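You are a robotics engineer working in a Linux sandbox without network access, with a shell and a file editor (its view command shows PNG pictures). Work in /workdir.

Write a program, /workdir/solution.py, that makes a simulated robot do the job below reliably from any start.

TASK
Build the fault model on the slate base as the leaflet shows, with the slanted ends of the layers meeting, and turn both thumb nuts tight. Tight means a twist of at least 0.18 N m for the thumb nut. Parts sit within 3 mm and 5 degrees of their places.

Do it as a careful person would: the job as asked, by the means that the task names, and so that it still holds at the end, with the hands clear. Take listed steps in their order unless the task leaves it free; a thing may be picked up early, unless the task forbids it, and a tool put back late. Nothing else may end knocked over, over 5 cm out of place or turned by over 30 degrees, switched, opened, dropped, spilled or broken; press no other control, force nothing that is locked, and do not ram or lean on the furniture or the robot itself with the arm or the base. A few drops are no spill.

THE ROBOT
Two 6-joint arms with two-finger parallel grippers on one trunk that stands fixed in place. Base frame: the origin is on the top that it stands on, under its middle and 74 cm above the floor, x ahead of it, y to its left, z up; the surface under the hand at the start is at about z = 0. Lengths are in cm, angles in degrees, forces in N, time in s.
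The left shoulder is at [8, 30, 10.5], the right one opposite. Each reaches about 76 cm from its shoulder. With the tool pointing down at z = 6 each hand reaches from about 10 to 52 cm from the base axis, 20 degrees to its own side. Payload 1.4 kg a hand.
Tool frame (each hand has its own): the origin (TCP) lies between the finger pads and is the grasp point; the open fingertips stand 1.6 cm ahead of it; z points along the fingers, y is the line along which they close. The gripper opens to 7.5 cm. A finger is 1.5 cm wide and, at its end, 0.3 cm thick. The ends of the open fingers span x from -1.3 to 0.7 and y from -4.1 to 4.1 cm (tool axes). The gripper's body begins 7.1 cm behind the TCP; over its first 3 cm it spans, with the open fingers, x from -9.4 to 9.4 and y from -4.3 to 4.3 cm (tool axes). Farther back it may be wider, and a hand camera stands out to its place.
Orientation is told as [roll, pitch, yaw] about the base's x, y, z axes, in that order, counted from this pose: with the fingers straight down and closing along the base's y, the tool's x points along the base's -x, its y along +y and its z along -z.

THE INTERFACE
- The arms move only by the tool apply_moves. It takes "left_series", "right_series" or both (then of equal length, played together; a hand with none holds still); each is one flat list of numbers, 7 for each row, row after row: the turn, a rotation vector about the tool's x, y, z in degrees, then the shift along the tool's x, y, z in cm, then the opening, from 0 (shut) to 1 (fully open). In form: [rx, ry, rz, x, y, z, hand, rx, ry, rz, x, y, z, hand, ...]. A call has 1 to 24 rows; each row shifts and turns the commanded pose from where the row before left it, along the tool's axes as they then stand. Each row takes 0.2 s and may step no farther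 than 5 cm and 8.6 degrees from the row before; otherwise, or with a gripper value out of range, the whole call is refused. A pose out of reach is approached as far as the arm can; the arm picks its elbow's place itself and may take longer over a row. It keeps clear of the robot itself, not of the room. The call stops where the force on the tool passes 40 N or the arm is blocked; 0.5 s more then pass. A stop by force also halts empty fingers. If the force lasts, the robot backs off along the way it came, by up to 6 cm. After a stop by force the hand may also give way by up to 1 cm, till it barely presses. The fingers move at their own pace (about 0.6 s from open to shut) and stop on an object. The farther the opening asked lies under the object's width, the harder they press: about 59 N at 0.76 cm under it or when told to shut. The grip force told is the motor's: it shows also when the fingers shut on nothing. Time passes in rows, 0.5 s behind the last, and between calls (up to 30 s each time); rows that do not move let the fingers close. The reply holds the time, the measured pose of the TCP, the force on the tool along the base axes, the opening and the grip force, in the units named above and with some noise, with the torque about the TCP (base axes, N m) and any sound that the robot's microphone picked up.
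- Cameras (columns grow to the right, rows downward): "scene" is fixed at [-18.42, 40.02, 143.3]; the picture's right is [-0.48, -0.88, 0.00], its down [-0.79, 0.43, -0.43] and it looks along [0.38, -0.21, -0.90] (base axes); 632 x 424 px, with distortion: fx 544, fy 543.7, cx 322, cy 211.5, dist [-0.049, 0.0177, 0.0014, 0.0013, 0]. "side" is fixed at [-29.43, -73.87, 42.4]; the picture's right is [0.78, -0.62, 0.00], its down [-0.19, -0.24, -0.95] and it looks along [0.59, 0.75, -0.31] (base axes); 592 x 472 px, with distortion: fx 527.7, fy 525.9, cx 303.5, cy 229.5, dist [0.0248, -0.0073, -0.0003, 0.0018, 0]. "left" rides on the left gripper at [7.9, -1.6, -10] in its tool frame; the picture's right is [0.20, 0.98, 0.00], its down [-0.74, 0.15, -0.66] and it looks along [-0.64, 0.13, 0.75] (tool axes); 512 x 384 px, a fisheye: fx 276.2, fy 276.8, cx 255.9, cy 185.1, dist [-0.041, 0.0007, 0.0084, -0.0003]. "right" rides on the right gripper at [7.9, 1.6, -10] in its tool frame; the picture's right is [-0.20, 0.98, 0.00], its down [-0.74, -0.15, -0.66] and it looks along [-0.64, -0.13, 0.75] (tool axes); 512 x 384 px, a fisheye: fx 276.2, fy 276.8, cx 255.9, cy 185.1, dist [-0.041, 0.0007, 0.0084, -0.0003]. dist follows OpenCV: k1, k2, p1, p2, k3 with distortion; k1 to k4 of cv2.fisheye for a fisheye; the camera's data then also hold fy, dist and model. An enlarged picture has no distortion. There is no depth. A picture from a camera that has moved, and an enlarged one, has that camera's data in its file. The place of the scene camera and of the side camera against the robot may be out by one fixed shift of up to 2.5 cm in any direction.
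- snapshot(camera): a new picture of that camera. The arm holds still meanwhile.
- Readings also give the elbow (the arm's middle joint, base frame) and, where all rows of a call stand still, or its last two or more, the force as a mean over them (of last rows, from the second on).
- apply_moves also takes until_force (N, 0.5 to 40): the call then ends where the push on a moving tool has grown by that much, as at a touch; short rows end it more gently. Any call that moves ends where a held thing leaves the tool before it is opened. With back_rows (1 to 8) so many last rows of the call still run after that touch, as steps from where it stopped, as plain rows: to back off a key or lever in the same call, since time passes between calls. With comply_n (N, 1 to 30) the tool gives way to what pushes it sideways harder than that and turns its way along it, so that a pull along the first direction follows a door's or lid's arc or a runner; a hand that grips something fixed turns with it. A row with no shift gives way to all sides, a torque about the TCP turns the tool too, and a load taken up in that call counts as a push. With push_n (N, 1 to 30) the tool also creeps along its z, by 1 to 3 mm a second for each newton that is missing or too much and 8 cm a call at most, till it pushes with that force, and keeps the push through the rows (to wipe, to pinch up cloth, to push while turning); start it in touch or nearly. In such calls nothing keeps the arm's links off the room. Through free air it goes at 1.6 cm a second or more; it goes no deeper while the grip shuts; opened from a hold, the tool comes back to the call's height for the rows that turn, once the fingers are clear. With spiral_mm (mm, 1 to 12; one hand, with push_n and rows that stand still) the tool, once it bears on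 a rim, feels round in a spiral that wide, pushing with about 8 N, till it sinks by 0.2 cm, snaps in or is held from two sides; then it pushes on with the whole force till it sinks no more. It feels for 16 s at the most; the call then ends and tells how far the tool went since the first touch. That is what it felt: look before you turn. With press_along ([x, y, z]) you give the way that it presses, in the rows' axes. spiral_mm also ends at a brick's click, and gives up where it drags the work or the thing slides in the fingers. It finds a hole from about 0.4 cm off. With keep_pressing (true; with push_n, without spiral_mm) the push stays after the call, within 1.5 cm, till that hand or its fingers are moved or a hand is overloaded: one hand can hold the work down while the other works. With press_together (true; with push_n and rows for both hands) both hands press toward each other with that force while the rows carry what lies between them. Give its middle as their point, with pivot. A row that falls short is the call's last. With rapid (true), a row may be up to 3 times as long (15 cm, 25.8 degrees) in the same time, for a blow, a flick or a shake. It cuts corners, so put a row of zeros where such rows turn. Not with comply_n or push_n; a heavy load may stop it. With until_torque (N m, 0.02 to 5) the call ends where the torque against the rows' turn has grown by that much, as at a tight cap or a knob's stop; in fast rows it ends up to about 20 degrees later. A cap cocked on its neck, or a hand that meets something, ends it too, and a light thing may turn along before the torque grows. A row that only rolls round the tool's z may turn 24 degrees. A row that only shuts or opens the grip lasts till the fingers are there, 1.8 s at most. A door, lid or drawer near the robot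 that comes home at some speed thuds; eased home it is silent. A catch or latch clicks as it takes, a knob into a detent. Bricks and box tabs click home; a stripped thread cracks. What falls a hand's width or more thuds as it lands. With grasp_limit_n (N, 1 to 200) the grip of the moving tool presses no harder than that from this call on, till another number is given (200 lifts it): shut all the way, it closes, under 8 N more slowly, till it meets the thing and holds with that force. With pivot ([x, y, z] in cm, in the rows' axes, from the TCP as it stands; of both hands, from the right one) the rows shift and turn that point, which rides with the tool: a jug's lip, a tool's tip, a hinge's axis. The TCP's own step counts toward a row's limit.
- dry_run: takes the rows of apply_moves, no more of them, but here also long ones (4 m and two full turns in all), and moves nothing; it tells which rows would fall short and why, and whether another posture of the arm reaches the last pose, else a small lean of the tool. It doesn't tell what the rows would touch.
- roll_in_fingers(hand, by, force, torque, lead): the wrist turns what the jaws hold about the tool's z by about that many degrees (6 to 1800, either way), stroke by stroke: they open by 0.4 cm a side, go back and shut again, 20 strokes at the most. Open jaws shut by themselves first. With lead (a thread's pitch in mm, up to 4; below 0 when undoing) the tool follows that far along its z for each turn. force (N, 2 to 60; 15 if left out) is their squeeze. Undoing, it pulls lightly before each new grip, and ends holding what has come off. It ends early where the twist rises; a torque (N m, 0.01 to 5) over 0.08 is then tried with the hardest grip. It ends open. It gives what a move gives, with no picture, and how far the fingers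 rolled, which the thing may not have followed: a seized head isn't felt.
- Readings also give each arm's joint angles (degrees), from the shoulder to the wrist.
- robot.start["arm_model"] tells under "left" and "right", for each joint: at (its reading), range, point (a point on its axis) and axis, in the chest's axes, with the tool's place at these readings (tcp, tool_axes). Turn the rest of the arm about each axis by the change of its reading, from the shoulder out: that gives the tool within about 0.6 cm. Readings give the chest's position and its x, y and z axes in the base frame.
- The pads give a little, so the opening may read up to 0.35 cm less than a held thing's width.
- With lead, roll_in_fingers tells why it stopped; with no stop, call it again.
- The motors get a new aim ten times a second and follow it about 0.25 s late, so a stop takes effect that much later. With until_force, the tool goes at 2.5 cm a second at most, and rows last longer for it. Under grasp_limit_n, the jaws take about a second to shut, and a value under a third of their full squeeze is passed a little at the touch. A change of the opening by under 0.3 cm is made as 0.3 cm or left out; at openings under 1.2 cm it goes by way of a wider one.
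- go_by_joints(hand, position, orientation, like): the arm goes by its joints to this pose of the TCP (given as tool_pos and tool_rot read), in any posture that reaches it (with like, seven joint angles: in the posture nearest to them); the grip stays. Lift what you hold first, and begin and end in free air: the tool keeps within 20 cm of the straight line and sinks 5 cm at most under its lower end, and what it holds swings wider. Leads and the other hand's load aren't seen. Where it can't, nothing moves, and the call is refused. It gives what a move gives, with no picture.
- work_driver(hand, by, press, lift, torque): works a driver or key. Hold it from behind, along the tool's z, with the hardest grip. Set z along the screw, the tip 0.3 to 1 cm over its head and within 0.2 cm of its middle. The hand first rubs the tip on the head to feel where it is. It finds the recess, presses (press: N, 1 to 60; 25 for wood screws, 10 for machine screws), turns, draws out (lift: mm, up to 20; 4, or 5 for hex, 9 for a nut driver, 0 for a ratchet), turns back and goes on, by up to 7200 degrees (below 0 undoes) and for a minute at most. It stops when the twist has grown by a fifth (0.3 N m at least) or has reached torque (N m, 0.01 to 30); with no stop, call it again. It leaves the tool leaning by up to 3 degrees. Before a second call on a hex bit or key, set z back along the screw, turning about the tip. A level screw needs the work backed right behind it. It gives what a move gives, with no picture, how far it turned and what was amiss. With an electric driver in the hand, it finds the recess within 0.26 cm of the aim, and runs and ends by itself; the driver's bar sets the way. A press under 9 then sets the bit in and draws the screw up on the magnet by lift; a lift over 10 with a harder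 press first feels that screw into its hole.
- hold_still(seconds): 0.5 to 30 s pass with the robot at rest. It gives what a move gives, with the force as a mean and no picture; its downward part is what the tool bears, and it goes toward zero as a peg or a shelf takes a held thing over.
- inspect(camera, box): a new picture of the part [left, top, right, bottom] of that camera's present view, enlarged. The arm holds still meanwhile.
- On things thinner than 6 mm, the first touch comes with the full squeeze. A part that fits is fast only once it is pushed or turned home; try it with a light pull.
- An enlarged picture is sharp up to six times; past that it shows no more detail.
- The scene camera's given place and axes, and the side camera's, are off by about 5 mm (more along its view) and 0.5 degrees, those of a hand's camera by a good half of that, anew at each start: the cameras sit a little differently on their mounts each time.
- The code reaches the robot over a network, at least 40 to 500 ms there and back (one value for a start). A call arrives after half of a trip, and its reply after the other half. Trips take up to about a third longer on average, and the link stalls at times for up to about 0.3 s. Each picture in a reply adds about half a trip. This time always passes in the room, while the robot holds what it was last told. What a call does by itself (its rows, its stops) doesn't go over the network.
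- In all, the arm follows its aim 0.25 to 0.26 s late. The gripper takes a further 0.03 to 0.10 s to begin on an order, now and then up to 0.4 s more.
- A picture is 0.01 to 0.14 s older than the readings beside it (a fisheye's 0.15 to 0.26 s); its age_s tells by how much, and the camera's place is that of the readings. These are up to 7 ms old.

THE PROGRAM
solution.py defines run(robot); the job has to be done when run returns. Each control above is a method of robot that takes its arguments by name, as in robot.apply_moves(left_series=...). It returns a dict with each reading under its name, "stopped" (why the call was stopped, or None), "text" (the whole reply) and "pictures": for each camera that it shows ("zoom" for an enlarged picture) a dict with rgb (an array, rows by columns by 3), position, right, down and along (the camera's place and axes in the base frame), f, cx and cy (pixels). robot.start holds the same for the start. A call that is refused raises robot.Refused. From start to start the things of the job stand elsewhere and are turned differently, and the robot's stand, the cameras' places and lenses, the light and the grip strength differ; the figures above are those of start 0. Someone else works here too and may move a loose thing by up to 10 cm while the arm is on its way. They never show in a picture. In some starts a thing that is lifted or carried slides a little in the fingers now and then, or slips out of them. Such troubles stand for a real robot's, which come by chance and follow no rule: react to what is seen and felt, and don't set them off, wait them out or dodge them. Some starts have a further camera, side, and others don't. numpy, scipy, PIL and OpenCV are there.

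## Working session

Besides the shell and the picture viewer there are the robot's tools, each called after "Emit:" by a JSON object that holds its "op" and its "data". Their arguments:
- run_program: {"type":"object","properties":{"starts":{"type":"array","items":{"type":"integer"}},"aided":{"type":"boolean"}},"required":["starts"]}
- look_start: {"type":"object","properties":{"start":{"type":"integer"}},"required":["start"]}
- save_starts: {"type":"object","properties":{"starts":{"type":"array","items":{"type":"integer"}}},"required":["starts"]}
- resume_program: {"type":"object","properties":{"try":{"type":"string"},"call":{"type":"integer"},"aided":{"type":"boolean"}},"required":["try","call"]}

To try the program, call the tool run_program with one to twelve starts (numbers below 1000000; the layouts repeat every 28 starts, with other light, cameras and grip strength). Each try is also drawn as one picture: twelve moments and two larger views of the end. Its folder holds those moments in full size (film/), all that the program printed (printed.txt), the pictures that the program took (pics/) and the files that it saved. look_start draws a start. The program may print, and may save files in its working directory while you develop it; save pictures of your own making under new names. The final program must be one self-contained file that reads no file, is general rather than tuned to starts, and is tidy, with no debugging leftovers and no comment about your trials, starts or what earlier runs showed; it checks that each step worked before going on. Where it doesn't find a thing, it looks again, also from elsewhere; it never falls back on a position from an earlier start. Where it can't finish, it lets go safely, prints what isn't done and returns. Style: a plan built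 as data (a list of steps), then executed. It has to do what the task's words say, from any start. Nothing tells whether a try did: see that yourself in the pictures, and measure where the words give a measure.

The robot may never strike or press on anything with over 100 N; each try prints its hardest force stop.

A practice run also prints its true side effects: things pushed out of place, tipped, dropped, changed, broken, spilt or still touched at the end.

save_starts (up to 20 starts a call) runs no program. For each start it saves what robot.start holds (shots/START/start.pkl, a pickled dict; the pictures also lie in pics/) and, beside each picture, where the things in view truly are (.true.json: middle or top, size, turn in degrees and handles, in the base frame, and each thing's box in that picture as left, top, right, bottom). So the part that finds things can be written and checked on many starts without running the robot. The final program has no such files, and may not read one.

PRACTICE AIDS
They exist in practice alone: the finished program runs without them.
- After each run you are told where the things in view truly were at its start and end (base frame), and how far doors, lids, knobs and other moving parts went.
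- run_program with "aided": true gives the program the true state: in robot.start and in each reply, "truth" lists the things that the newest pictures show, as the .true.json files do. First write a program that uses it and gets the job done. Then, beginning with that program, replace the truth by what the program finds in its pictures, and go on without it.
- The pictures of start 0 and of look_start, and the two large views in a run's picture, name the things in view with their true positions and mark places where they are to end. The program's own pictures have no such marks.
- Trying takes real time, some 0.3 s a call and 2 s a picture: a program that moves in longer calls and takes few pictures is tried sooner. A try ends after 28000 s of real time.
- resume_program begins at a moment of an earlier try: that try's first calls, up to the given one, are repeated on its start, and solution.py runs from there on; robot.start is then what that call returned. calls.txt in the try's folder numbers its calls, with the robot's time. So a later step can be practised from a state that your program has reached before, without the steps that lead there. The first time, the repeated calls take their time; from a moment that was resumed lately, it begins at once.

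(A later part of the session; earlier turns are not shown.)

```bash
cd /workdir && cat src/g_arm.py src/j_skills.py src/x_drop.py
```

```text
# ---------------------------------------------------------------- moving an arm

SPARE = 1.5
SHORT = "out of reach"


class Trouble(Exception):
    """Something did not go as planned."""


def resample(path, step, swivel):
    """Poses along a path, step cm or swivel degrees apart, and closer at its start, bends and end."""
    moves = np.array([offset(A, B) for A, B in zip(path, path[1:])]) / np.repeat((swivel, step), 3)
    ways = moves / (np.linalg.norm(moves, axis=1, keepdims=True) + 1e-6)
    bends = np.r_[0, np.linalg.norm(np.diff(ways, axis=0), axis=1), 0]
    lengths = np.linalg.norm(moves.reshape(-1, 2, 3), axis=2).max(1) + 0.6 * (bends[1:] + bends[:-1])
    lengths = np.cumsum(np.r_[0, lengths + 1e-6])
    paces = np.ones(max(1, math.ceil(lengths[-1])))
    if len(paces) > 2:
        paces = np.r_[0.5, paces[1:], 0.5]
    places = np.interp(np.cumsum(paces) / paces.sum() * lengths[-1], lengths, np.arange(len(path)))
    return [blend(path[k], path[k + 1], t - k) for t in places for k in [min(int(t), len(path) - 2)]]


class Arm:
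    """One arm. Its poses are true poses in the table's frame unless they are called commands."""

    def __init__(self, room, side):
        start = room.robot.start
        self.room, self.side = room, side
        self.kin = Kinematics(start["arm_model"][side], np.array(start["chest position"]))
        self.outward = 1.0 if side == "left" else -1.0
        self.command, self.adrift = tool_pose(start, side), True
        self.q, self.play = self.kin.inverse(self.command), 0.0
        self.model = self.new_model()
        self.aperture = FULL_OPENING
        self.trim = np.zeros(3)
        self.load = self.grasp = None
        self.refused = np.zeros((0, 6))

    def new_model(self):
        return ArmModel(self.room.estimate, self.kin, self.kin.inverse(tool_pose(self.room.robot.start, self.side)))

    @property
    def tool(self):
        return self.model.tool(self.q, self.play)

    @property
    def opening(self):
        return self.room.reading[self.side + "_opening"]

    def update(self, swings=()):
        """Take the new reading; the foot's play lies on the side that it last came from."""
        q = self.kin.inverse(tool_pose(self.room.reading, self.side))
        if q is None:
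            q = self.kin.joints(self.room.reading[self.side + "_joint angles"])
        far = [swing for swing in (self.q[0], *swings) if abs(swing - q[0]) > 0.8]
        self.play = np.sign(q[0] - far[-1]) if far else np.clip(self.play + (q[0] - self.q[0]) / 0.13, -1, 1)
        self.q = q

    # What the arm can reach

    def joints(self, T):
        if T is None:
            return None
        q = self.kin.inverse(inv(self.model.stand()) @ T)
        return None if q is None else q - self.model.errors()[0]

    def margin(self, T):
        """Degrees to spare in the joints as they are read, and in the true elbow."""
        read = self.kin.margin(self.joints(T))
        true = self.kin.inverse(T) if read > 0 else None
        return min(read, -1.0 if true is None else true[2] + 74)

    def eased(self, T, pivot=None, most=30.0, spare=SPARE):
        """T, leant outward about a pivot as little as the joints demand; None if that doesn't help."""
        if self.margin(T) >= spare:
            return T
        pivot = T[:3, 3] if pivot is None else pivot
        axis = np.cross(pivot - self.kin.foot, UP)

        def leant(angle):
            return about(pivot, np.r_[axis * angle / np.linalg.norm(axis), 0, 0, 0]) @ T

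        low, high = 0.0, next((a for a in np.linspace(0, most, 5)[1:] if self.margin(leant(a)) >= spare), None)
        if high is None:
            return None
        while high - low > 0.1:
            half = (low + high) / 2
            low, high = (low, half) if self.margin(leant(half)) >= spare else (half, high)
        return leant(high)

    def balls(self):
        links = link_balls(self.kin, self.model.stand() @ self.kin.frames(self.q + self.model.errors()[0]))
        return np.vstack([links, moved(self.tool, hand_balls(self.opening))])

    def cargo(self):
        """Balls in the tool's frame for the hand and what it holds."""
        if self.load is None:
            return hand_balls(self.aperture)
        return np.vstack([hand_balls(self.opening), moved(inv(self.grasp), self.load.shape.balls)])

    def room_at(self, postures, cargo, obstacles, table=True):
        """How far the arm and a cargo keep off everything, in each of some postures."""
        frames = self.model.stand() @ self.kin.frames(np.array(postures) + self.model.errors()[0])
        links, hand = link_balls(self.kin, frames), moved(frames[:, 5] @ self.kin.home, cargo)
        upper = links[:, None, 1:4] - (0, 0, 0, 0.7)
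        own = np.linalg.norm(hand[:, :, None, :3] - upper[..., :3], axis=3) - hand[:, :, 3:] - upper[..., 3]
        balls = np.concatenate([links[:, 3:], hand], 1).reshape(-1, 4)
        least = np.minimum(clearance(balls, obstacles), balls[:, 2] - balls[:, 3] if table else 99)
        return np.minimum(least.reshape(len(frames), -1).min(1), own.min((1, 2)))

    def refuse(self, posture):
        self.refused = np.vstack([self.refused, posture])

    def guard_at(self, postures):
        """How far some postures keep off the robot's guarded space, and off those that are refused."""
        frames = self.kin.frames(np.array(postures))
        hand = moved(frames[:, 5] @ self.kin.home, hand_balls(FULL_OPENING))
        balls = np.concatenate([link_balls(self.kin, frames)[:, 5:], hand], 1)
        outside = clearance(balls.reshape(-1, 4), self.room.guarded).reshape(len(frames), -1).min(1)
        return outside, self.span(np.array(postures)[:, None], self.refused).min(1, initial=99) - 3

    def leeway(self, poses, cargo, obstacles, table=True):
        return self.room_at([self.joints(T) for T in poses], cargo, obstacles, table).min()

    def allows(self, poses, ask=False):
        """Whether the robot, which keeps clear of itself, goes to some poses; it may be asked about doubtful ones."""
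        outside, untried = self.guard_at([self.joints(T) for T in poses])
        if untried.min() < 0 or outside.min() < (-2.5 if ask else 2):
            return False
        for T in itertools.compress(poses, outside < 2):
            way = [self.command, *self.kin.forward(np.linspace(self.q, self.model.motor_joints(T), 12))]
            series = [float(value) for A, B in zip(way, way[1:]) for value in (*offset(A, B), 1)]
            if "no clear posture" in self.room.robot.dry_run(**{self.side + "_series": series})["text"]:
                return False
        return True

    # Finding a way

    def polar(self, T):
        """Bearing, radius and height about the arm's foot."""
        x, y = T[:2, 3] - self.kin.foot[:2]
        return math.degrees(math.atan2(y, x)), math.hypot(x, y), T[2, 3]

    def at_polar(self, bearing, radius, height, heading=0.0, lean=0.0, sway=0.0):
        return (flat(*self.kin.foot[:2], bearing) @ flat(radius, 0, heading, height)
                @ turn(y=lean) @ turn(x=sway) @ pose(DOWN))

    def poses(self, postures):
        return self.model.stand() @ self.kin.forward(np.array(postures) + self.model.errors()[0])

    @staticmethod
    def span(a, b):
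        """About how far the hand goes between two postures."""
        return np.linalg.norm((b - a) * (0.7, 0.6, 0.6, 0.4, 0.35, 0.22), axis=-1)

    def route(self, goal, margin, wary):
        """Postures on a free way to a pose, low if a thing is carried; near its ends it may be as tight as they are."""
        cargo, obstacles = self.cargo(), self.room.obstacles(self)
        ends = [self.joints(self.tool), self.joints(goal)]
        if self.kin.margin(ends[1]) < 0:
            raise Trouble("the %s arm can't reach a pose" % self.side)
        ends = np.array([self.q if ends[0] is None else ends[0], ends[1]])

        def spaces(postures):
            outside, untried = self.guard_at(postures)
            return np.c_[self.room_at(postures, cargo, obstacles), outside - wary, untried]

        tight, height = spaces(ends) - 0.15, max(self.tool[2, 3], goal[2, 3], 8.0) + (0 if self.load else 15)
        for wide, slope, rise, effort in ((margin + 1, 0.3, 3, 100), (margin, 0.15, 5, 200), (margin, 0.1, 14, 400),
                                          (margin / 2, 0.05, 99, 1500)):
            def blocked(a, b):
                """None for a free move, else the postures up to where it is free."""
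                postures = np.linspace(a, b, 2 + int(self.span(a, b) / 1.2))
                need = np.minimum((tight + slope * self.span(postures[:, None], ends)[..., None]).min(1), wide)
                clear = (spaces(postures) >= need).all(1) & (self.poses(postures)[:, 2, 3] < height + rise)
                return None if clear.all() else postures[:np.argmin(clear)]

            way = self.explore(ends, blocked, effort)
            if way:
                return self.shorten(way, blocked)
        raise Trouble("the %s arm has no free way" % self.side)

    def posture_near(self, ends, rng):
        """A posture by chance near the straight way between two; often one with the hand only shifted."""
        q = ends[0] + rng.choice([0, 1, rng.uniform()]) * (ends[1] - ends[0])
        spread, near = rng.choice([8, 16, 30]), None
        if rng.uniform() < 0.6:
            near = self.joints(self.eased(shift(*rng.normal(0, spread / 3, 3)) @ self.poses(q)))
        if near is None:
            near = q + rng.normal(0, spread, 6) * (1, 1, 1, 1, 0.6, 1.3)
        low, high = self.kin.limits[:, 0] + 2 * SPARE, self.kin.limits[:, 1] - 2 * SPARE
        low[[2, 4]], high[4] = (-55, -50), 50
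        return np.clip(near, low, high)

    def explore(self, ends, blocked, effort):
        """Grow a tree of free moves from either end till the two meet."""
        rng = np.random.default_rng(0)
        trees = [[[end]] for end in ends]

        def grow(tree, aim):
            way = tree[int(np.argmin(self.span(np.array([way[-1] for way in tree]), aim)))]
            part = blocked(way[-1], aim)
            if part is None or len(part) > 2:
                tree.append(way + [aim if part is None else part[-2]])
            return part is None

        if grow(trees[0], ends[1]):
            return trees[0][-1]
        for k in range(effort):
            mine, other = trees[k % 2], trees[1 - k % 2]
            count = len(mine)
            grow(mine, self.posture_near(ends, rng))
            if len(mine) > count and grow(other, mine[-1][-1]):
                return trees[0][-1] + trees[1][-1][-2::-1]
        return None

    @staticmethod
    def shorten(way, blocked):
        """Cut corners again and again, and leave out those that aren't needed."""
        for share in (0.5, 0.25) * 4:
            cut = way[:1]
            for corner, after in zip(way[1:], way[2:]):
                pair = [corner + share * (end - corner) for end in (cut[-1], after)]
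                if blocked(cut[-1], after) is not None:
                    cut += pair if blocked(*pair) is None else [corner]
            way = cut + way[-1:]
        return way

    # Moving

    def rows(self, poses):
        """Rows for apply_moves, each with the command and the foot's angle that it leads to."""
        out, last = [], self.command
        for T in poses:
            q = self.model.motor_joints(T)
            if q is None:
                raise Trouble("the %s arm is too short for a move" % self.side)
            q = np.clip(q, self.kin.limits[:, 0] + 0.3, self.kin.limits[:, 1] - 0.3)
            first, aim = last, shift(*self.trim) @ self.kin.forward(q)
            distance, angle = gap(first, aim)
            n = max(1, math.ceil(max(distance / 4.9, angle / 8.5)))
            for k in range(1, n + 1):
                command = blend(first, aim, k / n)
                out.append(([*map(float, offset(last, command)), self.aperture / FULL_OPENING], command, q[0]))
                last = command
        return out

    def heed(self, reply, command, swings=()):
        """Take in the reply to a move toward a command; returns why it was stopped, or None."""
        stopped = reply["stopped"] or (SHORT if SHORT in reply["text"] else None)
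        self.room.reading, self.command = reply, command
        if stopped:
            self.command, self.trim = tool_pose(reply, self.side), np.zeros(3)
        for arm in self.room.arms:
            arm.update(swings if arm is self and not stopped else ())
            arm.adrift |= bool(stopped)
        note_move(self, reply, stopped)  # dev
        if "meet the robot" in reply["text"] or "leant on" in reply["text"]:
            self.refuse(self.q)
        if "leant on" in reply["text"]:
            raise Trouble("the %s arm touched something" % self.side)
        return stopped

    def send(self, rows, **options):
        """Play rows; returns why they were stopped, or None."""
        for k in range(0, len(rows), 24):
            series, commands, swings = zip(*rows[k:k + 24])
            options[self.side + "_series"] = sum(series, [])
            stopped = self.heed(self.room.robot.apply_moves(**options), commands[-1], swings)
            if stopped:
                return stopped
        return None

    def anchor(self):
        """Name the commanded pose outright. Rows count from it, and after a stop it is only roughly known."""
        robot = self.room.robot
        angles = Rotation.from_matrix(self.command[:3, :3] @ DOWN).as_euler("xyz", degrees=True)
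        try:
            reply = robot.go_by_joints(hand=self.side, position=self.command[:3, 3].tolist(),
                                       orientation=angles.tolist(), like=self.room.reading[self.side + "_joint angles"])
        except robot.Refused:
            log("   anchor refused", traceback.format_exc()[-200:])  # dev
            return
        log("   anchor", self.side, round(reply["time_s"] - self.room.reading["time_s"], 1), offset(tool_pose(self.room.reading, self.side), tool_pose(reply, self.side)))  # dev
        self.adrift = False
        if self.heed(reply, self.command):
            raise Trouble("the %s arm was stopped" % self.side)

    def follow(self, poses, **options):
        stopped = self.send(self.rows(poses), **options)
        if stopped and (stopped != SHORT or gap(self.tool, poses[-1])[0] > 0.7):
            raise Trouble("the %s arm was stopped: %s" % (self.side, stopped))

    def travel(self, goal, margin=2.0):
        """Go to a pose by a free way; where the robot won't follow that, by one that keeps farther off it."""
        self.trim = np.zeros(3)
        for wary in (0.5, 2.5, 5.0):
            if self.adrift:
                self.anchor()
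            way = self.route(goal, margin, wary)
            postures = np.vstack([np.linspace(a, b, 2 + int(self.span(a, b) / 1.5)) for a, b in zip(way, way[1:])])
            path = resample(self.poses(postures), 3.2 if self.load else 4.2, 7.5)
            stopped = self.send(self.rows(path))
< truncated lines 306-402 >
....run([thing] if found else [])
    if not (found and thing.spot):
        raise Trouble("the %s is not as it seemed" % thing.name)


def go_down(arm, low, press=0.0):
    """Go straight down to a pose; one where something is in the way isn't tried again."""
    try:
        arm.line(raised(low, 0.5))
        arm.settle(raised(low, 0.5), 0.22, 0.22)
        arm.line(shift(z=-press) @ low)
        if arm.tool[2, 3] > low[2, 3] + 0.6 - press:
            raise Trouble("something is in the way of the %s hand" % arm.side)
    except Trouble:
        arm.refuse(arm.joints(low))
        raise


def grip(arm, thing, grasp):
    """Shut the fingers that stand round a thing."""
    arm.settle(thing.T @ grasp, 0.25, 0.13)
    arm.set_jaws(0.0)
    if abs(arm.opening - thing.shape.width) > 0.5:
        thing.tumble(thing.centre)
        raise Trouble("the fingers missed the %s" % thing.name)
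    arm.grasp = grasp @ shift(*(inv(thing.T @ grasp) @ arm.tool)[:3, 3] * (1, 0, 1))
    arm.load, thing.spot = thing, None


def pick(room, arm, thing, grasp, aperture):
    """Take a thing and lift it; False if a close look shows that this grasp won't do."""
    approach(room, arm, thing, lifted(arm, thing.T @ grasp), aperture)
    aperture, T = can_take(room, arm, thing, thing.T, grasp, -0.7), thing.T
    if not aperture:
        return False
    arm.aperture = min(arm.aperture, aperture)
    arm.line(lifted(arm, T @ grasp))
    go_down(arm, T @ grasp)
    grip(arm, thing, grasp)
    for P in way_out(room, arm, thing, T, grasp):
        arm.line(P)
    check_load(room, room.snapshot(arm))
    note_grasp(arm, grasp)  # dev
    return True


def check_load(room, view):
    if not room.see_load(view, IN_FINGERS):
        raise Trouble("the %s lies badly in the fingers" % view.arm.load.name)


def space_round(room, thing, T):
    return clearance(moved(T, thing.shape.balls), room.fixtures + room.bodies([thing])).min()


def release(room, arm, T, aperture):
    """Carry the load to a pose on the table, and open the fingers; gives the tool's pose there."""
    thing, low = arm.load, off_table(T @ arm.grasp, aperture)
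    log("   release raised by", round(gap(low, T @ arm.grasp)[0], 2))  # dev
    arm.travel(lifted(arm, low))
    glance(room, arm)
    if space_round(room, thing, T) < 0.4 or not can_take(room, arm, thing, T, arm.grasp, -1.0):
        raise Trouble("the place for the %s is no longer free" % thing.name)
    go_down(arm, low, 0.1)
    arm.set_jaws(aperture)
    arm.load, thing.spot = None, Spot(room.estimate, T, 0.4, 2.0)
    return low


def put_down(room, arm, T, aperture):
    arm.line(lifted(arm, release(room, arm, T, aperture)))


def holds(room, thing, grasps, T, spare, arms=None):
    """The ways (arm, grasp, aperture) to hold a thing at pose T, in the order of the grasps."""
    for grasp, arm in itertools.product(grasps, arms or room.arms):
        aperture = can_take(room, arm, thing, T, grasp, spare)
        if aperture:
            yield arm, grasp, aperture


def resting_places(room, thing, now, ways, spare):
    """Free poses on the table for a thing, those on its way to the base first, each with a way to put it there."""
    start, goal = apply(now, thing.shape.middle), room.base.centre
    grid = dots(np.arange(12, 50, 3.0), np.arange(-60, 61, 3.0), 0)
    grid = grid[room.table.height(grid) < -4]
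    space = clearance(np.c_[grid + UP, np.zeros(len(grid))], room.fixtures + room.bodies([thing]))
    cost = np.linalg.norm(grid - start, axis=1) + np.linalg.norm(grid - goal, axis=1) - 5 * np.minimum(space, 8)
    for k in np.argsort(cost):
        for swivel in (0, 25, -25, 50, -50, 75, -75, 100, -100, 130, -130, 160, -160) if space[k] > 4 else ():
            T = flat(*grid[k, :2], yaw_of(now) + swivel) @ shift(-thing.shape.middle[0])
            near = [way for way in ways if way[0].margin(T @ way[1]) > SPARE + spare]
            if near and space_round(room, thing, T) > 1.5:
                yield T, (way for arm, grasp, _ in near for way in holds(room, thing, [grasp], T, spare, [arm]))


def set_down(room, arm):
    """Put whatever a hand holds on a free place on the table: flat if it can, else as it hangs in the fingers."""
    thing = arm.load
    overhang = apply(inv(arm.grasp), thing.shape.solid.corners)[:, 2].max() - FINGER_REACH
    as_it_hangs = grasp_pose(thing.shape.middle[0], max(overhang, 0.3), 0)
    for grasp, spare in ((arm.grasp, 6.0), (arm.grasp, 2.0), (as_it_hangs, 2.0)):
        for T, ways in resting_places(room, thing, arm.tool @ inv(grasp), [(arm, grasp, None)], spare):
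            for _, arm.grasp, aperture in ways:
                put_down(room, arm, T, aperture)
                if grasp is as_it_hangs:
                    thing.tumble(thing.centre)
                return
    raise Trouble("there is no place to put the %s down" % thing.name)


def bring(room, thing, arm, grasps, spare):
    """Put a thing down where an arm can take it with one of some grasps, or nearer to that; whether a hand could."""
    carrying = thing.shape.carrying_grasps()
    ways = list(itertools.islice(holds(room, thing, carrying, thing.T, spare), 12))

    def final(T, room_to_spare):
        return any(holds(room, thing, grasps[:3], T, room_to_spare, [arm]))

    def halfway(T, room_to_spare):
        return abs(T[1, 3]) < 15 and T[0, 3] < 35 and any(holds(room, thing, carrying[:4], T, room_to_spare, [arm]))

    for suits, there in ((final, 8.0), (final, 5.0), (halfway, 5.0), (halfway, 3.0)) if ways else ():
        for T, carriers in resting_places(room, thing, thing.T, ways, there - 1):
            for carrier, grasp, aperture in carriers if suits(T, there) else ():
                log("  bring", thing.name, carrier.side, suits.__name__, spare, there, thing.centre, round(yaw_of(thing.T)), "->", T[:2, 3], round(yaw_of(T)))  # dev
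                if pick(room, carrier, thing, grasp, can_take(room, carrier, thing, thing.T, grasp, spare)):
                    put_down(room, carrier, T, aperture)
                return True
    return False


def slides(room, thing):
    """Level shifts that bring a thing no nearer to anything and end where a hand can take it; each with that pose."""
    shape, now, centre, others = thing.shape, thing.T, thing.centre, room.fixtures + room.bodies([thing])

    def spaces(shifts):
        balls = np.vstack([moved(shift(*d) @ now, shape.balls) for d in shifts])
        return np.array([clearance(balls, [body]).min() for body in others])

    tight, edge = np.minimum(spaces([0 * UP]) - 0.25, 0.3), max(room.table.height(centre), 0) + 2
    for distance, heading in itertools.product((6, 4, 9, 13), (90, -90, 0, 180, 45, -45, 135, -135)):
        slide = apply(turn(z=yaw_of(now) + heading), (distance, 0, 0))
        goal = flat(*(centre + slide)[:2], yaw_of(now)) @ shift(-shape.middle[0])
        if (room.table.height(centre + slide) < edge and space_round(room, thing, goal) > 0.5
                and (spaces(np.linspace(0, slide, 3 * distance)) > tight).all()
                and any(holds(room, thing, shape.carrying_grasps(), goal, 3.0))):
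            yield slide, goal


def drag_paths(room, thing):
    """Ways to slide a thing with the fingertips pressed on it: the arm, its path and the thing's last pose."""
    above = thing.centre + np.arange(0, 9, 0.05)[:, None] * UP
    top = above[np.argmax(thing.shape.solid.height(apply(inv(thing.T), above)) > 0)]
    others, fall = room.fixtures + room.bodies([thing]), (top[2] - thing.shape.top) * UP

    def free(arm, path):
        touching = [shift(z=DRAG_DEPTH) @ T for T in path]
        return (min(map(arm.margin, path + touching + [lifted(arm, T) for T in (touching[0], touching[-1])])) >= SPARE
                and arm.leeway(touching, hand_balls(0.0), others, False) > 0.5 and arm.allows(path, True))

    ways = itertools.product((0, 20, -20), (0, 20, -20, 40), range(0, 360, 20), room.arms)
    starts = [(arm, shift(*top) @ turn(z=facing) @ turn(x=sway) @ grasp_pose(0, -DRAG_DEPTH - abs(lean) / 80, lean))
              for sway, lean, facing, arm in ways]
    starts = [(arm, start) for arm, start in starts if arm.margin(start) > SPARE + 2 and free(arm, [start])]
    for slide, goal in slides(room, thing) if starts and not room.on_a_rod(thing.shape, thing.T) else ():
        shares = [*np.linspace(0, 1, 6), 1 + DRAG_LAG / np.linalg.norm(slide)]
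        for arm, start in starts:
            path = [shift(*t * slide - min(t, 1) * fall) @ start for t in shares]
            if free(arm, path):
                yield arm, path, goal


def drag(room, thing):
    """Slide a thing to where a hand can take it; whether there was a way to."""
    for arm, path, goal in drag_paths(room, thing):
        log("  drag", thing.name, arm.side, (path[-2] - path[0])[:3, 3], rotvec(path[0][:3, :3] @ DOWN))  # dev
        planned = thing.centre
        approach(room, arm, thing, lifted(arm, shift(z=DRAG_DEPTH) @ path[0]), 0.0)
        if np.linalg.norm(thing.centre - planned) < 1:
            arm.follow(resample([arm.tool, *shift(*thing.centre - planned) @ path], 1.0, 3.0))
            if lies_flat(thing.T):
                thing.spot = Spot(room.estimate, shift(*(arm.tool - path[-2])[:2, 3]) @ goal, 1.2, 6.0)
            else:
                thing.tumble(arm.tool[:3, 3])
            arm.line(arm.eased(shift(z=LIFT) @ arm.tool))
            log("   dragged", arm.tool[:3, 3], true_of(room, thing))  # dev
        return True
    return False


def make_room(room, thing):
    """Put a thing's close neighbour elsewhere; whether a hand could."""
    body = [(thing.shape.solid, thing.T)]
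    for other in room.layers + room.nuts:
        if other.spot and other is not thing and clearance(moved(other.T, other.shape.balls), body).min() < 1.3:
            for arm, grasp, aperture in holds(room, other, other.shape.carrying_grasps(), other.T, 2.0):
                log("  make room", other.name)  # dev
                if pick(room, arm, other, grasp, aperture):
                    set_down(room, arm)
                return True
    return False


def take(room, thing, arm, grasps):
    """Get a thing into a hand with one of some grasps, or else one move nearer to that; whether it is in the hand."""
    tightest = 2.0 if lies_flat(thing.T) else 0.0
    for spare in (4.0, 2.0, 0.0):
        for _, grasp, aperture in holds(room, thing, grasps, thing.T, spare, [arm]):
            return pick(room, arm, thing, grasp, aperture)
        if bring(room, thing, arm, grasps, spare) or (spare == tightest and drag(room, thing)):
            return False
    if not make_room(room, thing):
        thing.forget()
        raise Trouble("the %s is out of reach" % thing.name)
    return False


def turn_over(room, thing, favourite):
    """Stand a thing that lies upside down on end, swing the open hand over it, take it anew and lay it down."""
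    shape, middle, aperture = thing.shape, thing.shape.middle[0], thing.shape.apertures[0]
    first, second = grasp_pose(middle + 0.45, 0.35, -41), grasp_pose(middle, 0.35, 49, -1)
    on_end = shift(middle, 0, shape.solid.corners[:, 0].max()) @ turn(y=90)
    over = shift(z=shape.top) @ turn(x=180)

    def swing(T, grasp):
        return [T @ on_end @ blend(grasp, over @ second, t) for t in np.linspace(0, 1, 16)]

    def suits(arm, T, spare):
        return (all(can_take(room, arm, thing, T @ on_end, grasp, spare) for grasp in (first, over @ second))
                and min(map(arm.margin, swing(T, first))) > SPARE + spare and arm.allows(swing(T, first))
                and arm.leeway(swing(T, first), hand_balls(aperture), room.fixtures + room.bodies([thing]), False) > 1)

    def grasps(arm):
        return [first] if shape.has_ends else all_round(arm, thing, first)

    arms = [favourite, room.other(favourite)]
    arms.sort(key=lambda arm: not any(holds(room, thing, grasps(arm), thing.T, 4.0, [arm])))
    places = ((arm, T) for arm in arms for spare in (5.0, 2.0)
              for T, _ in resting_places(room, thing, thing.T, [(arm, on_end @ first, None)], spare)
              if suits(arm, T, spare))
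    arm, T = next(places, (None, None))
    if not arm:
        raise Trouble("there is no room to turn the %s over" % thing.name)
    log("  turn over", thing.name, arm.side, T[:2, 3], round(yaw_of(T)))  # dev
    if take(room, thing, arm, grasps(arm)):
        arm.grasp = arm.grasp if shape.has_ends else turn(z=-yaw_of(arm.grasp)) @ arm.grasp
        release(room, arm, T @ on_end, aperture)
        thing.shape, thing.spot = shape.turned_over(), Spot(room.estimate, T @ on_end @ over, 0.4, 2.0)
        thing.tumbled_at = thing.centre
        arm.follow(swing(T, arm.grasp))
        grip(arm, thing, second)
        arm.line(lifted(arm, arm.tool))
        check_load(room, room.snapshot(arm))
        note_grasp(arm, second)  # dev
        set_down(room, arm)


def all_round(arm, thing, grasp):
    """A grasp of a round thing from every side, from that of the arm first."""
    facing = arm.polar(thing.T)[0] + 180 - yaw_of(thing.T)
    return [turn(z=facing + angle) @ grasp for angle in sorted(range(-180, 180, 15), key=abs)]


def fetch(room, thing, arm, grasps):
    """Get a thing into a hand with one of some grasps, moving it or turning it over first where that is needed."""
    for _ in range(12):
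        if thing.shape.upside_down:
            turn_over(room, thing, arm)
        elif take(room, thing, arm, grasps):
            return
        find(room, thing)
        if thing.base:
            break
    raise Trouble("the %s wasn't taken" % thing.name)
DEV.update(rng=None,dropped=set(),hazard=1/110)
_send=Arm.send
def send(self,rows,**options):
    if DEV['rng'] is None: DEV['rng']=np.random.default_rng(int(abs(sum(self.room.robot.start['left_tool_pos'])*1000)))
    thing=self.load
    if thing and self.aperture==0 and thing not in DEV['dropped'] and len(rows)>1:
        k=DEV['rng'].geometric(DEV['hazard']*(1 if len(rows)>3 else 0.3)*(4 if thing in self.room.nuts else 1))
        if k<=len(rows):
            DEV['dropped'].add(thing)
            rows=rows[:k-1]+[(r[0][:6]+[(thing.shape.width+0.7)/7.5],*r[1:]) for r in rows[k-1:k+1]]
            _send(self,rows); self.room.rest(1.0); _send(self,self.jaw_row(0.0))
            log('DROP',thing.name,self.tool[:3,3],'rel',apply(inv(self.room.base.T),self.tool[:3,3])); DEV['last']=thing
            return 'the held thing left the tool'
    return _send(self,rows,**options)
Arm.send=send
_recover=recover
def recover(room):
    try: _recover(room)
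    finally:
        thing=DEV.pop('last',None)
        if thing and 'truth' in room.robot.start: log('LANDED',thing.name,true_of(room,thing),'found',thing.placed)
ATTEMPTS=6
def run(robot):
    room=Room(robot)
    for step in make_plan(room):
        if not perform(room,*step):
            log('SKIPPED',step[0]); perform(room,'let go',recover,())
            DEV['skips']=DEV.get('skips',0)+1
            if DEV['skips']>3: return
        checkpoint(room)
```

```bash
cd /workdir && sed -n 300,340p src/g_arm.py; sed -n 1,70p src/j_skills.py; cat src/k_layers.py
```

```text
            if self.adrift:
                self.anchor()
            way = self.route(goal, margin, wary)
            postures = np.vstack([np.linspace(a, b, 2 + int(self.span(a, b) / 1.5)) for a, b in zip(way, way[1:])])
            path = resample(self.poses(postures), 3.2 if self.load else 4.2, 7.5)
            stopped = self.send(self.rows(path))
            if stopped != SHORT:
                break
        if stopped:
            raise Trouble("the %s arm was stopped: %s" % (self.side, stopped))

    def line(self, goal, step=2.0):
        if goal is None:
            raise Trouble("the %s arm can't reach a pose" % self.side)
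        start = self.tool
        n = math.ceil(max(gap(start, goal)[0] / 1.5, 1))
        self.follow(resample([blend(start, goal, k / n) for k in range(n + 1)], step, 3 * step))

    def settle(self, goal, across=0.06, upward=0.15, tries=5):
        """Trim the command till the tool has truly arrived, in spite of the joints' friction."""
        for _ in range(tries):
            miss = goal[:3, 3] - self.tool[:3, 3]
            if np.hypot(*miss[:2]) < across and abs(miss[2]) < upward:
                break
            if np.linalg.norm(miss) > 0.9: log("   miss", self.side, miss, goal[:3, 3], self.q, self.kin.inverse(self.command), self.room.reading[self.side + "_force"])  # dev
            if np.linalg.norm(miss) > 1.5:
                self.adrift = True
                raise Trouble("the %s hand is held up" % self.side)
            self.trim = np.clip(self.trim + 0.8 * miss, -0.7, 0.7)
            self.follow([goal])

    def jaw_row(self, aperture):
        self.aperture = aperture
        return [([0.0] * 6 + [aperture / FULL_OPENING], self.command, self.q[0])]

    def set_jaws(self, aperture, **options):
        return self.send(self.jaw_row(aperture), **options)
# ---------------------------------------------------------------- taking and putting down

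LIFT = 4.5
HOVER = INNER_TOP + 1.5
IN_FINGERS = leeway(1.5, 3, 1.5, 0.4, 0.2, 0.3)
DRAG_DEPTH, DRAG_LAG = 1.1, 2.5


def raised(T, height):
    """A tool's pose, moved upward as steeply as it can go between its own fingers."""
    way = UP - T[2, 1] * T[:3, 1]
    return shift(*way * height / np.linalg.norm(way)) @ T


def lifted(arm, low):
    """The pose from which a hand goes down to a low one; None if it is out of reach."""
    poses = (arm.eased(raised(low, LIFT), most=12, spare=spare) for spare in (SPARE + 4, SPARE))
    return next((T for T in poses if T is not None), None)


def off_table(T, aperture):
    """A tool's pose, raised if the hand would touch the table."""
    return shift(z=max(0.0, 0.05 - (moved(T, hand_balls(aperture)) @ (0, 0, 1, -1)).min())) @ T


def on_rods(arm, seat, grasp, height, most=14.0):
    """The tool's pose that holds a thing's underside at a height, right over a seat."""
    at = shift(z=height - seat[2, 3]) @ seat
    return arm.eased(at @ grasp, at[:3, 3], most)


def way_out(room, arm, thing, T, grasp):
    """The poses by which a hand lifts a thing from pose T: level and straight off a rod, if it hangs on one."""
    if not room.on_a_rod(thing.shape, T):
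        return [lifted(arm, T @ grasp)]
    heights = np.linspace(T[2, 3] + 0.3, HOVER, 2 + int((HOVER - T[2, 3]) / 2))
    return [on_rods(arm, flat(*T[:2, 3], yaw_of(T)), grasp, height) for height in heights]


def can_take(room, arm, thing, T, grasp, spare):
    """The jaws' aperture with which an arm can take a thing at pose T, or put it there; else None.

    It needs spare degrees in the joints, and a fifth of that in cm all round.
    """
    low = off_table(T @ grasp, thing.shape.apertures[0]) if thing is arm.load else T @ grasp
    high = lifted(arm, low) if abs(low[2, 1]) < 0.85 and arm.margin(low) >= SPARE + spare else None
    if high is None or gap(low, T @ grasp)[0] > 1 or any(P is None for P in way_out(room, arm, thing, T, grasp)):
        return None
    poses, obstacles = [low, blend(low, high, 0.4), high], room.fixtures + room.bodies([thing])
    for aperture in thing.shape.apertures + (() if lies_flat(T) else (thing.shape.width + 0.9,)):
        if (gap(off_table(low, aperture), low)[0] < 0.01
                and arm.leeway(poses, hand_balls(aperture), obstacles, False) > 0.2 * spare):
            return aperture if arm.allows(poses, spare < 3) else None
    return None


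def approach(room, arm, thing, above, aperture):
    """Go to a pose above a thing and make sure of its place."""
    park(room.other(arm))
    arm.aperture = aperture
    arm.travel(above)
    view = room.snapshot(arm)
    found = room.refind(view, thing)
    room.learn_from(view, [thing])
    if room.missing():
        Survey(room, view).run([thing] if found else [])
    if not (found and thing.spot):
        raise Trouble("the %s is not as it seemed" % thing.name)


# ---------------------------------------------------------------- putting a layer on its rods

LET_GO = WIDTH + 1.6


def release_height(room, arm, layer, grasp):
    """How low a layer can be brought before the hand would touch a rod or the other block."""
    below = [thing for thing in room.layers if thing.base and thing.shape.side == layer.shape.side]
    obstacles = [entry for entry in room.bodies([layer] + below) if entry[0] is not room.base.shape.solid]
    for height in np.arange(layer.shape.floor + 0.1, INNER_TOP - 2, 0.4):
        T = on_rods(arm, room.base.T @ layer.shape.seat, grasp, height, 4)
        if T is not None and arm.leeway([T], hand_balls(LET_GO), obstacles) > 0.25:
            return height
    return None


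def builder(room, layer):
    """The arm on the side of a layer's square end, with the grasps that let it go on the rods, best first."""
    shape, seat, found = layer.shape, room.base.T @ layer.shape.seat, []
    arm = room.arms[int(seat[1, 0] < 0)]
    for lean, along in itertools.product((30, 25, 35, 20, 40), (0.0, 1.0, 2.0, 3.0)):
        grasp = grasp_pose(along, shape.top / 5, lean)
        hover, entry = on_rods(arm, seat, grasp, HOVER), on_rods(arm, seat, grasp, INNER_TOP)
        low = None if hover is None or entry is None else release_height(room, arm, layer, grasp)
        if low is not None:
            tilt = tilt_of(entry @ inv(grasp))
            cost = (low - shape.floor) + 0.6 * tilt + abs(lean - 30) / 10 + 0.2 * abs(along - shape.middle[0])
            found.append((cost, grasp))
    if not found:
        raise Trouble("no hand can bring the %s onto its rods" % layer.name)
    found.sort(key=lambda entry: entry[0])
    return arm, [grasp for cost, grasp in found if cost < found[0][0] + 1.2]


def aim_at_rods(room, arm):
    """Measure the load and the base in one picture; gives the base's pose as this arm now has it."""
    view = room.snapshot(arm)
    base = see_base(room, view)
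    check_load(room, view)
    return base


def come_over(arm, at):
    """Bring the load close over a rod's tip; at gives the tool's pose for a depth below the tip."""
    for height, across in ((0.8, 0.12), (0.35, 0.06)):
        arm.line(at(-height))
        arm.settle(at(-height), across, 0.18)


def feel_in(arm, at, depth, needed):
    """Lower the load onto a rod, in widening circles under a light push if it bears on the tip; whether it went on."""
    def sunk():
        log("   feel", depth, arm.tool[:3, 3] - at(depth)[:3, 3], arm.room.reading[arm.side + "_force"])  # dev
        return depth - (arm.tool[2, 3] - at(depth)[2, 3]) > needed

    arm.line(at(depth), 0.3)
    if sunk():
        return True
    for radius in (0.2, 0.35, 0.5, 0.65):
        circle = [apply(turn(z=360 * t), (radius + 0.15 * t, 0, 0)) for t in np.linspace(0, 1, 10)]
        arm.follow([shift(*point) @ at(depth) for point in circle])
        if sunk():
            break
    arm.follow([at(depth)] * 2)
    return sunk()


def thread_on(room, arm):
    layer = arm.load
    arm.travel(on_rods(arm, room.base.T @ layer.shape.seat, arm.grasp, HOVER), 1.5)
    for _ in range(3):
        seat = aim_at_rods(room, arm) @ layer.shape.seat
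        note_truth(room, arm, "hover")  # dev

        def at(depth):
            return on_rods(arm, seat, arm.grasp, INNER_TOP - depth)

        come_over(arm, at)
        note_truth(room, arm, "entry")  # dev
        if feel_in(arm, at, 0.8, 0.35) and feel_in(arm, at, 1.8, 1.3):
            break
        arm.line(at(INNER_TOP - HOVER), 1.0)
    else:
        room.base.spot = None
        raise Trouble("the %s doesn't go onto its rods" % layer.name)
    note_truth(room, arm, "in")  # dev
    deepest = INNER_TOP - release_height(room, arm, layer, arm.grasp)
    for stretch in np.array_split(np.linspace(1.8, deepest, 2 + int(deepest / 0.7))[1:], 1 + int(deepest / 3.5)):
        arm.follow([at(depth) for depth in stretch])
        miss = at(stretch[-1])[:3, 3] - arm.tool[:3, 3]
        log("   lag", miss, room.reading[arm.side + "_force"], "left", INNER_TOP - stretch[-1] - layer.shape.floor)  # dev
        if miss[2] < -1.0:
            arm.line(at(stretch[-1] + miss[2] + 0.3))
            break
    note_truth(room, arm, "low")  # dev
    arm.set_jaws(LET_GO)
    arm.load, layer.base, layer.seat = None, room.base, layer.shape.seat
    arm.line(arm.eased(shift(*seat[:3, 0] * 2.5 + 1.5 * UP) @ arm.tool @ shift(z=-2.5)))
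    note_truth(room, arm, "released", layer)  # dev


def check_seat(room, arm, layer):
    """Make sure that a layer lies flat on the one below it."""
    shape = layer.shape
    if np.linalg.norm(arm.tool[:3, 3] - layer.centre) > 12:
        park(room.other(arm))
        arm.aperture = FULL_OPENING
        arm.travel(on_rods(arm, layer.T, grasp_pose(2.0, 0.0, 30), HOVER))
    view = room.snapshot(arm)
    seat = see_base(room, view) @ shape.seat
    fit = locate(view, shape, inv(view.T) @ seat, leeway(2, 2, 2, 0.2, 0.2, 0.3), room.blockers(view, layer))
    note_fit(view, layer, fit)  # dev
    log("   seat", offset(seat, view.T @ fit.T), round(fit.score, 2), fit.count)  # dev
    if fit.count < 20 or fit.score < 0.5 or not shape.is_seated(inv(seat) @ view.T @ fit.T):
        layer.tumble(layer.centre)
        raise Trouble("the %s is not in its place" % layer.name)


def build_layer(room, layer):
    glance(room)
    find(room, room.base, layer)
    arm, grasps = builder(room, layer)
    if not layer.base:
        fetch(room, layer, arm, grasps)
        thread_on(room, arm)
    check_seat(room, arm, layer)
```

```bash
cd /workdir && awk '/== screw the right thumb nut tight 0/{p=1} p' runs/046_start226/log.txt | cut -c1-200 | head -120; awk '/== screw the left thumb nut tight 0/{p=1} p' runs/046_start226/log.txt | grep "DROP\|LANDED\|TROUBLE\|==" | cut -c1-200
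```

```text
== screw the right thumb nut tight 0 2785.2 real 5101
   anchor right 1.3 [ 0.05  0.    0.37 -0.01  0.01 -0.01]
      fit 241 right thumb nut 0.86 43
      fit 242 right thumb nut 0.83 54
   in hand [-0.74  1.65  0.    0.16  0.09 -0.1 ] opening 2.47
DROP thumb nut [ 37.65 -13.79  16.68] rel [-1.19  4.55 16.68]
PRINT Trouble with the step to screw the right thumb nut tight: the right arm was stopped: the held thing left the tool
TROUBLE 2812.1 the right arm was stopped: the held thing left the tool
saved room31.pkl t 2813.2
== screw the right thumb nut tight 1 2813.2 real 5145
PRINT The thumb nut has left the fingers.
      fit 243 scene thumb nut 0.78 88
    make out thumb nut [40.6  -9.    0.72] 0.79/0.78 [ 38.34 -10.33   4.97] 38
      fit 244 scene thumb nut 0.51 102
    make out thumb nut [ 35.   -11.1   13.13] 0.41/0.51 [ 34.1  -12.34  14.83] 19
      fit 245 scene thumb nut 0.78 84
    make out thumb nut [ 37.8  -10.4    7.22] 0.74/0.78 [ 38.18 -10.43   5.42] 38
      fit 246 scene thumb nut 0.78 85
    make out thumb nut [ 36.4  -11.8   11.72] 0.74/0.78 [ 37.94 -10.54   6.  ] 39
      fit 247 scene thumb nut 0.44 62
    make out thumb nut [68.6  12.    0.72] 0.58/0.44 [69.21 14.35  1.2 ] 54
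      fit 248 scene thumb nut 0.44 62
    make out thumb nut [68.6  14.1   0.72] 0.57/0.44 [68.03 15.14  2.71] 54
    candidate thumb nut 0.46 [40.5 -9.5] 0
      fit 249 scene thumb nut 0.8 9
    identify thumb nut 0.80/0.353
    candidate thumb nut 0.45 [16.5 37.5] 0
      fit 250 scene thumb nut 0.11 88
    identify thumb nut 0.11/-0.340
   missing ['thumb nut']
LANDED thumb nut [([39.7, -9.6, 1.0], -112.0, 39), ([32.6, -10.5, 13.1], 129.0, 0)] found False
      fit 251 scene thumb nut 0.41 102
    make out thumb nut [69.3  10.6   0.72] 0.49/0.41U [68.2   9.74  3.16] 54
      fit 252 scene thumb nut 0.44 62
    make out thumb nut [67.9  15.5   0.72] 0.58/0.44 [68.32 17.17  2.  ] 54
      fit 253 scene thumb nut 0.61 66
    make out thumb nut [ 74.2  -42.6    0.72] 0.87/0.61 [ 69.83 -39.57   6.8 ] 94
      fit 254 scene thumb nut 0.43 60
    make out thumb nut [67.9  17.6   0.72] 0.56/0.43 [68.49 19.93  1.36] 54
      fit 255 scene thumb nut 0.38 112
    make out thumb nut [67.9  19.7   0.72] 0.46/0.38U [68.58 19.93  1.13] 54
      fit 256 scene thumb nut 0.44 62
    make out thumb nut [70.   12.7   0.72] 0.59/0.44 [68.89 11.54  2.06] 54
    candidate thumb nut 0.47 [40.5 -9.5] 0
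      fit 257 scene thumb nut 0.48 55
    identify thumb nut 0.48/0.030
    candidate thumb nut 0.45 [16.5 37.5] 0
      fit 258 scene thumb nut 0.11 88
    identify thumb nut 0.11/-0.338
      fit 259 scene thumb nut 0.37 115
    make out thumb nut [67.9   9.9   0.72] 0.42/0.37U [69.52 12.49  0.92] 54
      fit 260 scene thumb nut 0.62 66
    make out thumb nut [ 74.9  -41.2    0.72] 0.89/0.62 [ 69.38 -39.52   7.41] 93
      fit 261 scene thumb nut 0.37 112
    make out thumb nut [67.2  21.1   0.72] 0.40/0.37U [68.85 19.89  0.76] 54
      fit 262 scene thumb nut 0.47 62
    make out thumb nut [ 74.9  -44.     0.72] 0.62/0.47 [ 75.28 -41.62   1.14] 54
      fit 263 scene thumb nut 0.38 112
    make out thumb nut [67.2  23.2   0.72] 0.46/0.38U [67.32 24.54  2.18] 54
      fit 264 scene thumb nut 0.43 62
    make out thumb nut [67.2  12.7   0.72] 0.58/0.43 [68.71 14.44  1.87] 54
    candidate thumb nut 0.47 [40.5 -9.5] 0
      fit 265 scene thumb nut 0.83 10
    identify thumb nut 0.83/0.382
    candidate thumb nut 0.45 [16.5 37.5] 0
      fit 266 scene thumb nut 0.25 88
    identify thumb nut 0.25/-0.201
   missing ['thumb nut']
      fit 267 right thumb nut 0.71 55
    make out thumb nut [ 46.2  -73.4    0.72] 0.75/0.71U [ 47.06 -78.07  -0.36] 25
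      fit 268 right thumb nut 0.44 14
    make out thumb nut [ 24.5  -74.8    0.72] 0.36/0.44U [ 23.44 -74.66   2.12] 6
      fit 269 right thumb nut 0.57 38
    make out thumb nut [ 47.6  -77.6    0.72] 0.77/0.57 [ 45.72 -72.53   2.38] 32
    candidate thumb nut 0.56 [ 25.  -73.5] 0
      fit 270 right thumb nut 0.23 17
    identify thumb nut 0.23/-0.219
    candidate thumb nut 0.47 [ 61.5 -69.5] 0
      fit 271 right thumb nut 0.32 56
    identify thumb nut 0.32/-0.128
    candidate thumb nut 0.47 [ 65.5 -69. ] 0
      fit 272 right thumb nut 0.3 46
    identify thumb nut 0.30/-0.149
    candidate thumb nut 0.47 [ 50.  -70.5] 0
      fit 273 right thumb nut 0.27 73
    identify thumb nut 0.27/-0.177
    candidate thumb nut 0.47 [ 55. -70.] 0
      fit 274 right thumb nut 0.26 67
    identify thumb nut 0.26/-0.191
   missing ['thumb nut']
      fit 275 scene thumb nut 0.44 60
    make out thumb nut [69.3  16.2   0.72] 0.56/0.44 [68.84 17.19  1.29] 54
      fit 276 scene thumb nut 0.37 112
    make out thumb nut [67.2  25.3   0.72] 0.46/0.37U [68.15 23.25  1.22] 54
      fit 277 scene thumb nut 0.38 115
    make out thumb nut [ 74.9  -46.1    0.72] 0.46/0.38U [ 75.38 -46.53   1.59] 54
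      fit 278 scene thumb nut 0.75 90
    make out thumb nut [40.6  -9.    0.72] 0.81/0.75 [39.52 -9.74  2.11] 37
      fit 279 scene thumb nut 0.43 60
    make out thumb nut [67.2  27.4   0.72] 0.55/0.43 [66.53 28.27  2.83] 54
      fit 280 scene thumb nut 0.38 112
    make out thumb nut [68.6  21.8   0.72] 0.47/0.38U [67.78 22.51  1.84] 54
    candidate thumb nut 0.46 [40.5 -9.5] 0
      fit 281 scene thumb nut 0.46 35
    identify thumb nut 0.46/0.011
    candidate thumb nut 0.45 [16.5 37.5] 0
      fit 282 scene thumb nut 0.1 88
    identify thumb nut 0.10/-0.345
   missing ['thumb nut']
   anchor left 0.8 [-0.02  0.1  -0.1   0.01  0.05 -0.27]
      fit 283 left thumb nut 0.47 61
    make out thumb nut [67.9   7.1   0.72] 0.70/0.47U [64.61  5.86  2.25] 21
      fit 284 left thumb nut 0.55 30
    make out thumb nut [67.2   9.2   0.72] 0.62/0.55 [68.48  6.99  0.81] 21
      fit 285 left thumb nut 0.41 56
    make out thumb nut [66.5  14.8   0.72] 0.65/0.41U [65.88 15.4   1.37] 21
    candidate thumb nut 0.54 [63.  26.5] 0
      fit 286 left thumb nut 0.17 51
    identify thumb nut 0.17/-0.284
    candidate thumb nut 0.53 [64.  17.5] 0
== screw the left thumb nut tight 0 2539.5 real 4093
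DROP thumb nut [20.51 -8.85 10.55] rel [ -8.47 -11.74  10.55]
TROUBLE 2559.6 the right arm was stopped: the held thing left the tool
== screw the left thumb nut tight 1 2560.7 real 4125
LANDED thumb nut [([40.3, 5.4, 0.7], -160.0, 0), ([16.3, -9.2, 0.7], 176.0, 0)] found True
== screw the right thumb nut tight 0 2785.2 real 5101
DROP thumb nut [ 37.65 -13.79  16.68] rel [-1.19  4.55 16.68]
TROUBLE 2812.1 the right arm was stopped: the held thing left the tool
== screw the right thumb nut tight 1 2813.2 real 5145
LANDED thumb nut [([39.7, -9.6, 1.0], -112.0, 39), ([32.6, -10.5, 13.1], 129.0, 0)] found False
TROUBLE 3191.2 not found: thumb nut
== screw the right thumb nut tight 2 3211.8 real 5882
TROUBLE 3567.1 not found: thumb nut
== screw the right thumb nut tight 3 3587.4 real 6505
TROUBLE 4214.5 not found: thumb nut
== screw the right thumb nut tight 4 4235.0 real 7649
TROUBLE 4612.0 not found: thumb nut
== screw the right thumb nut tight 5 4633.2 real 8381
TROUBLE 4944.7 not found: thumb nut
== let go 0 4953.5 real 8969
== take the hands clear 0 4964.8 real 8981
```

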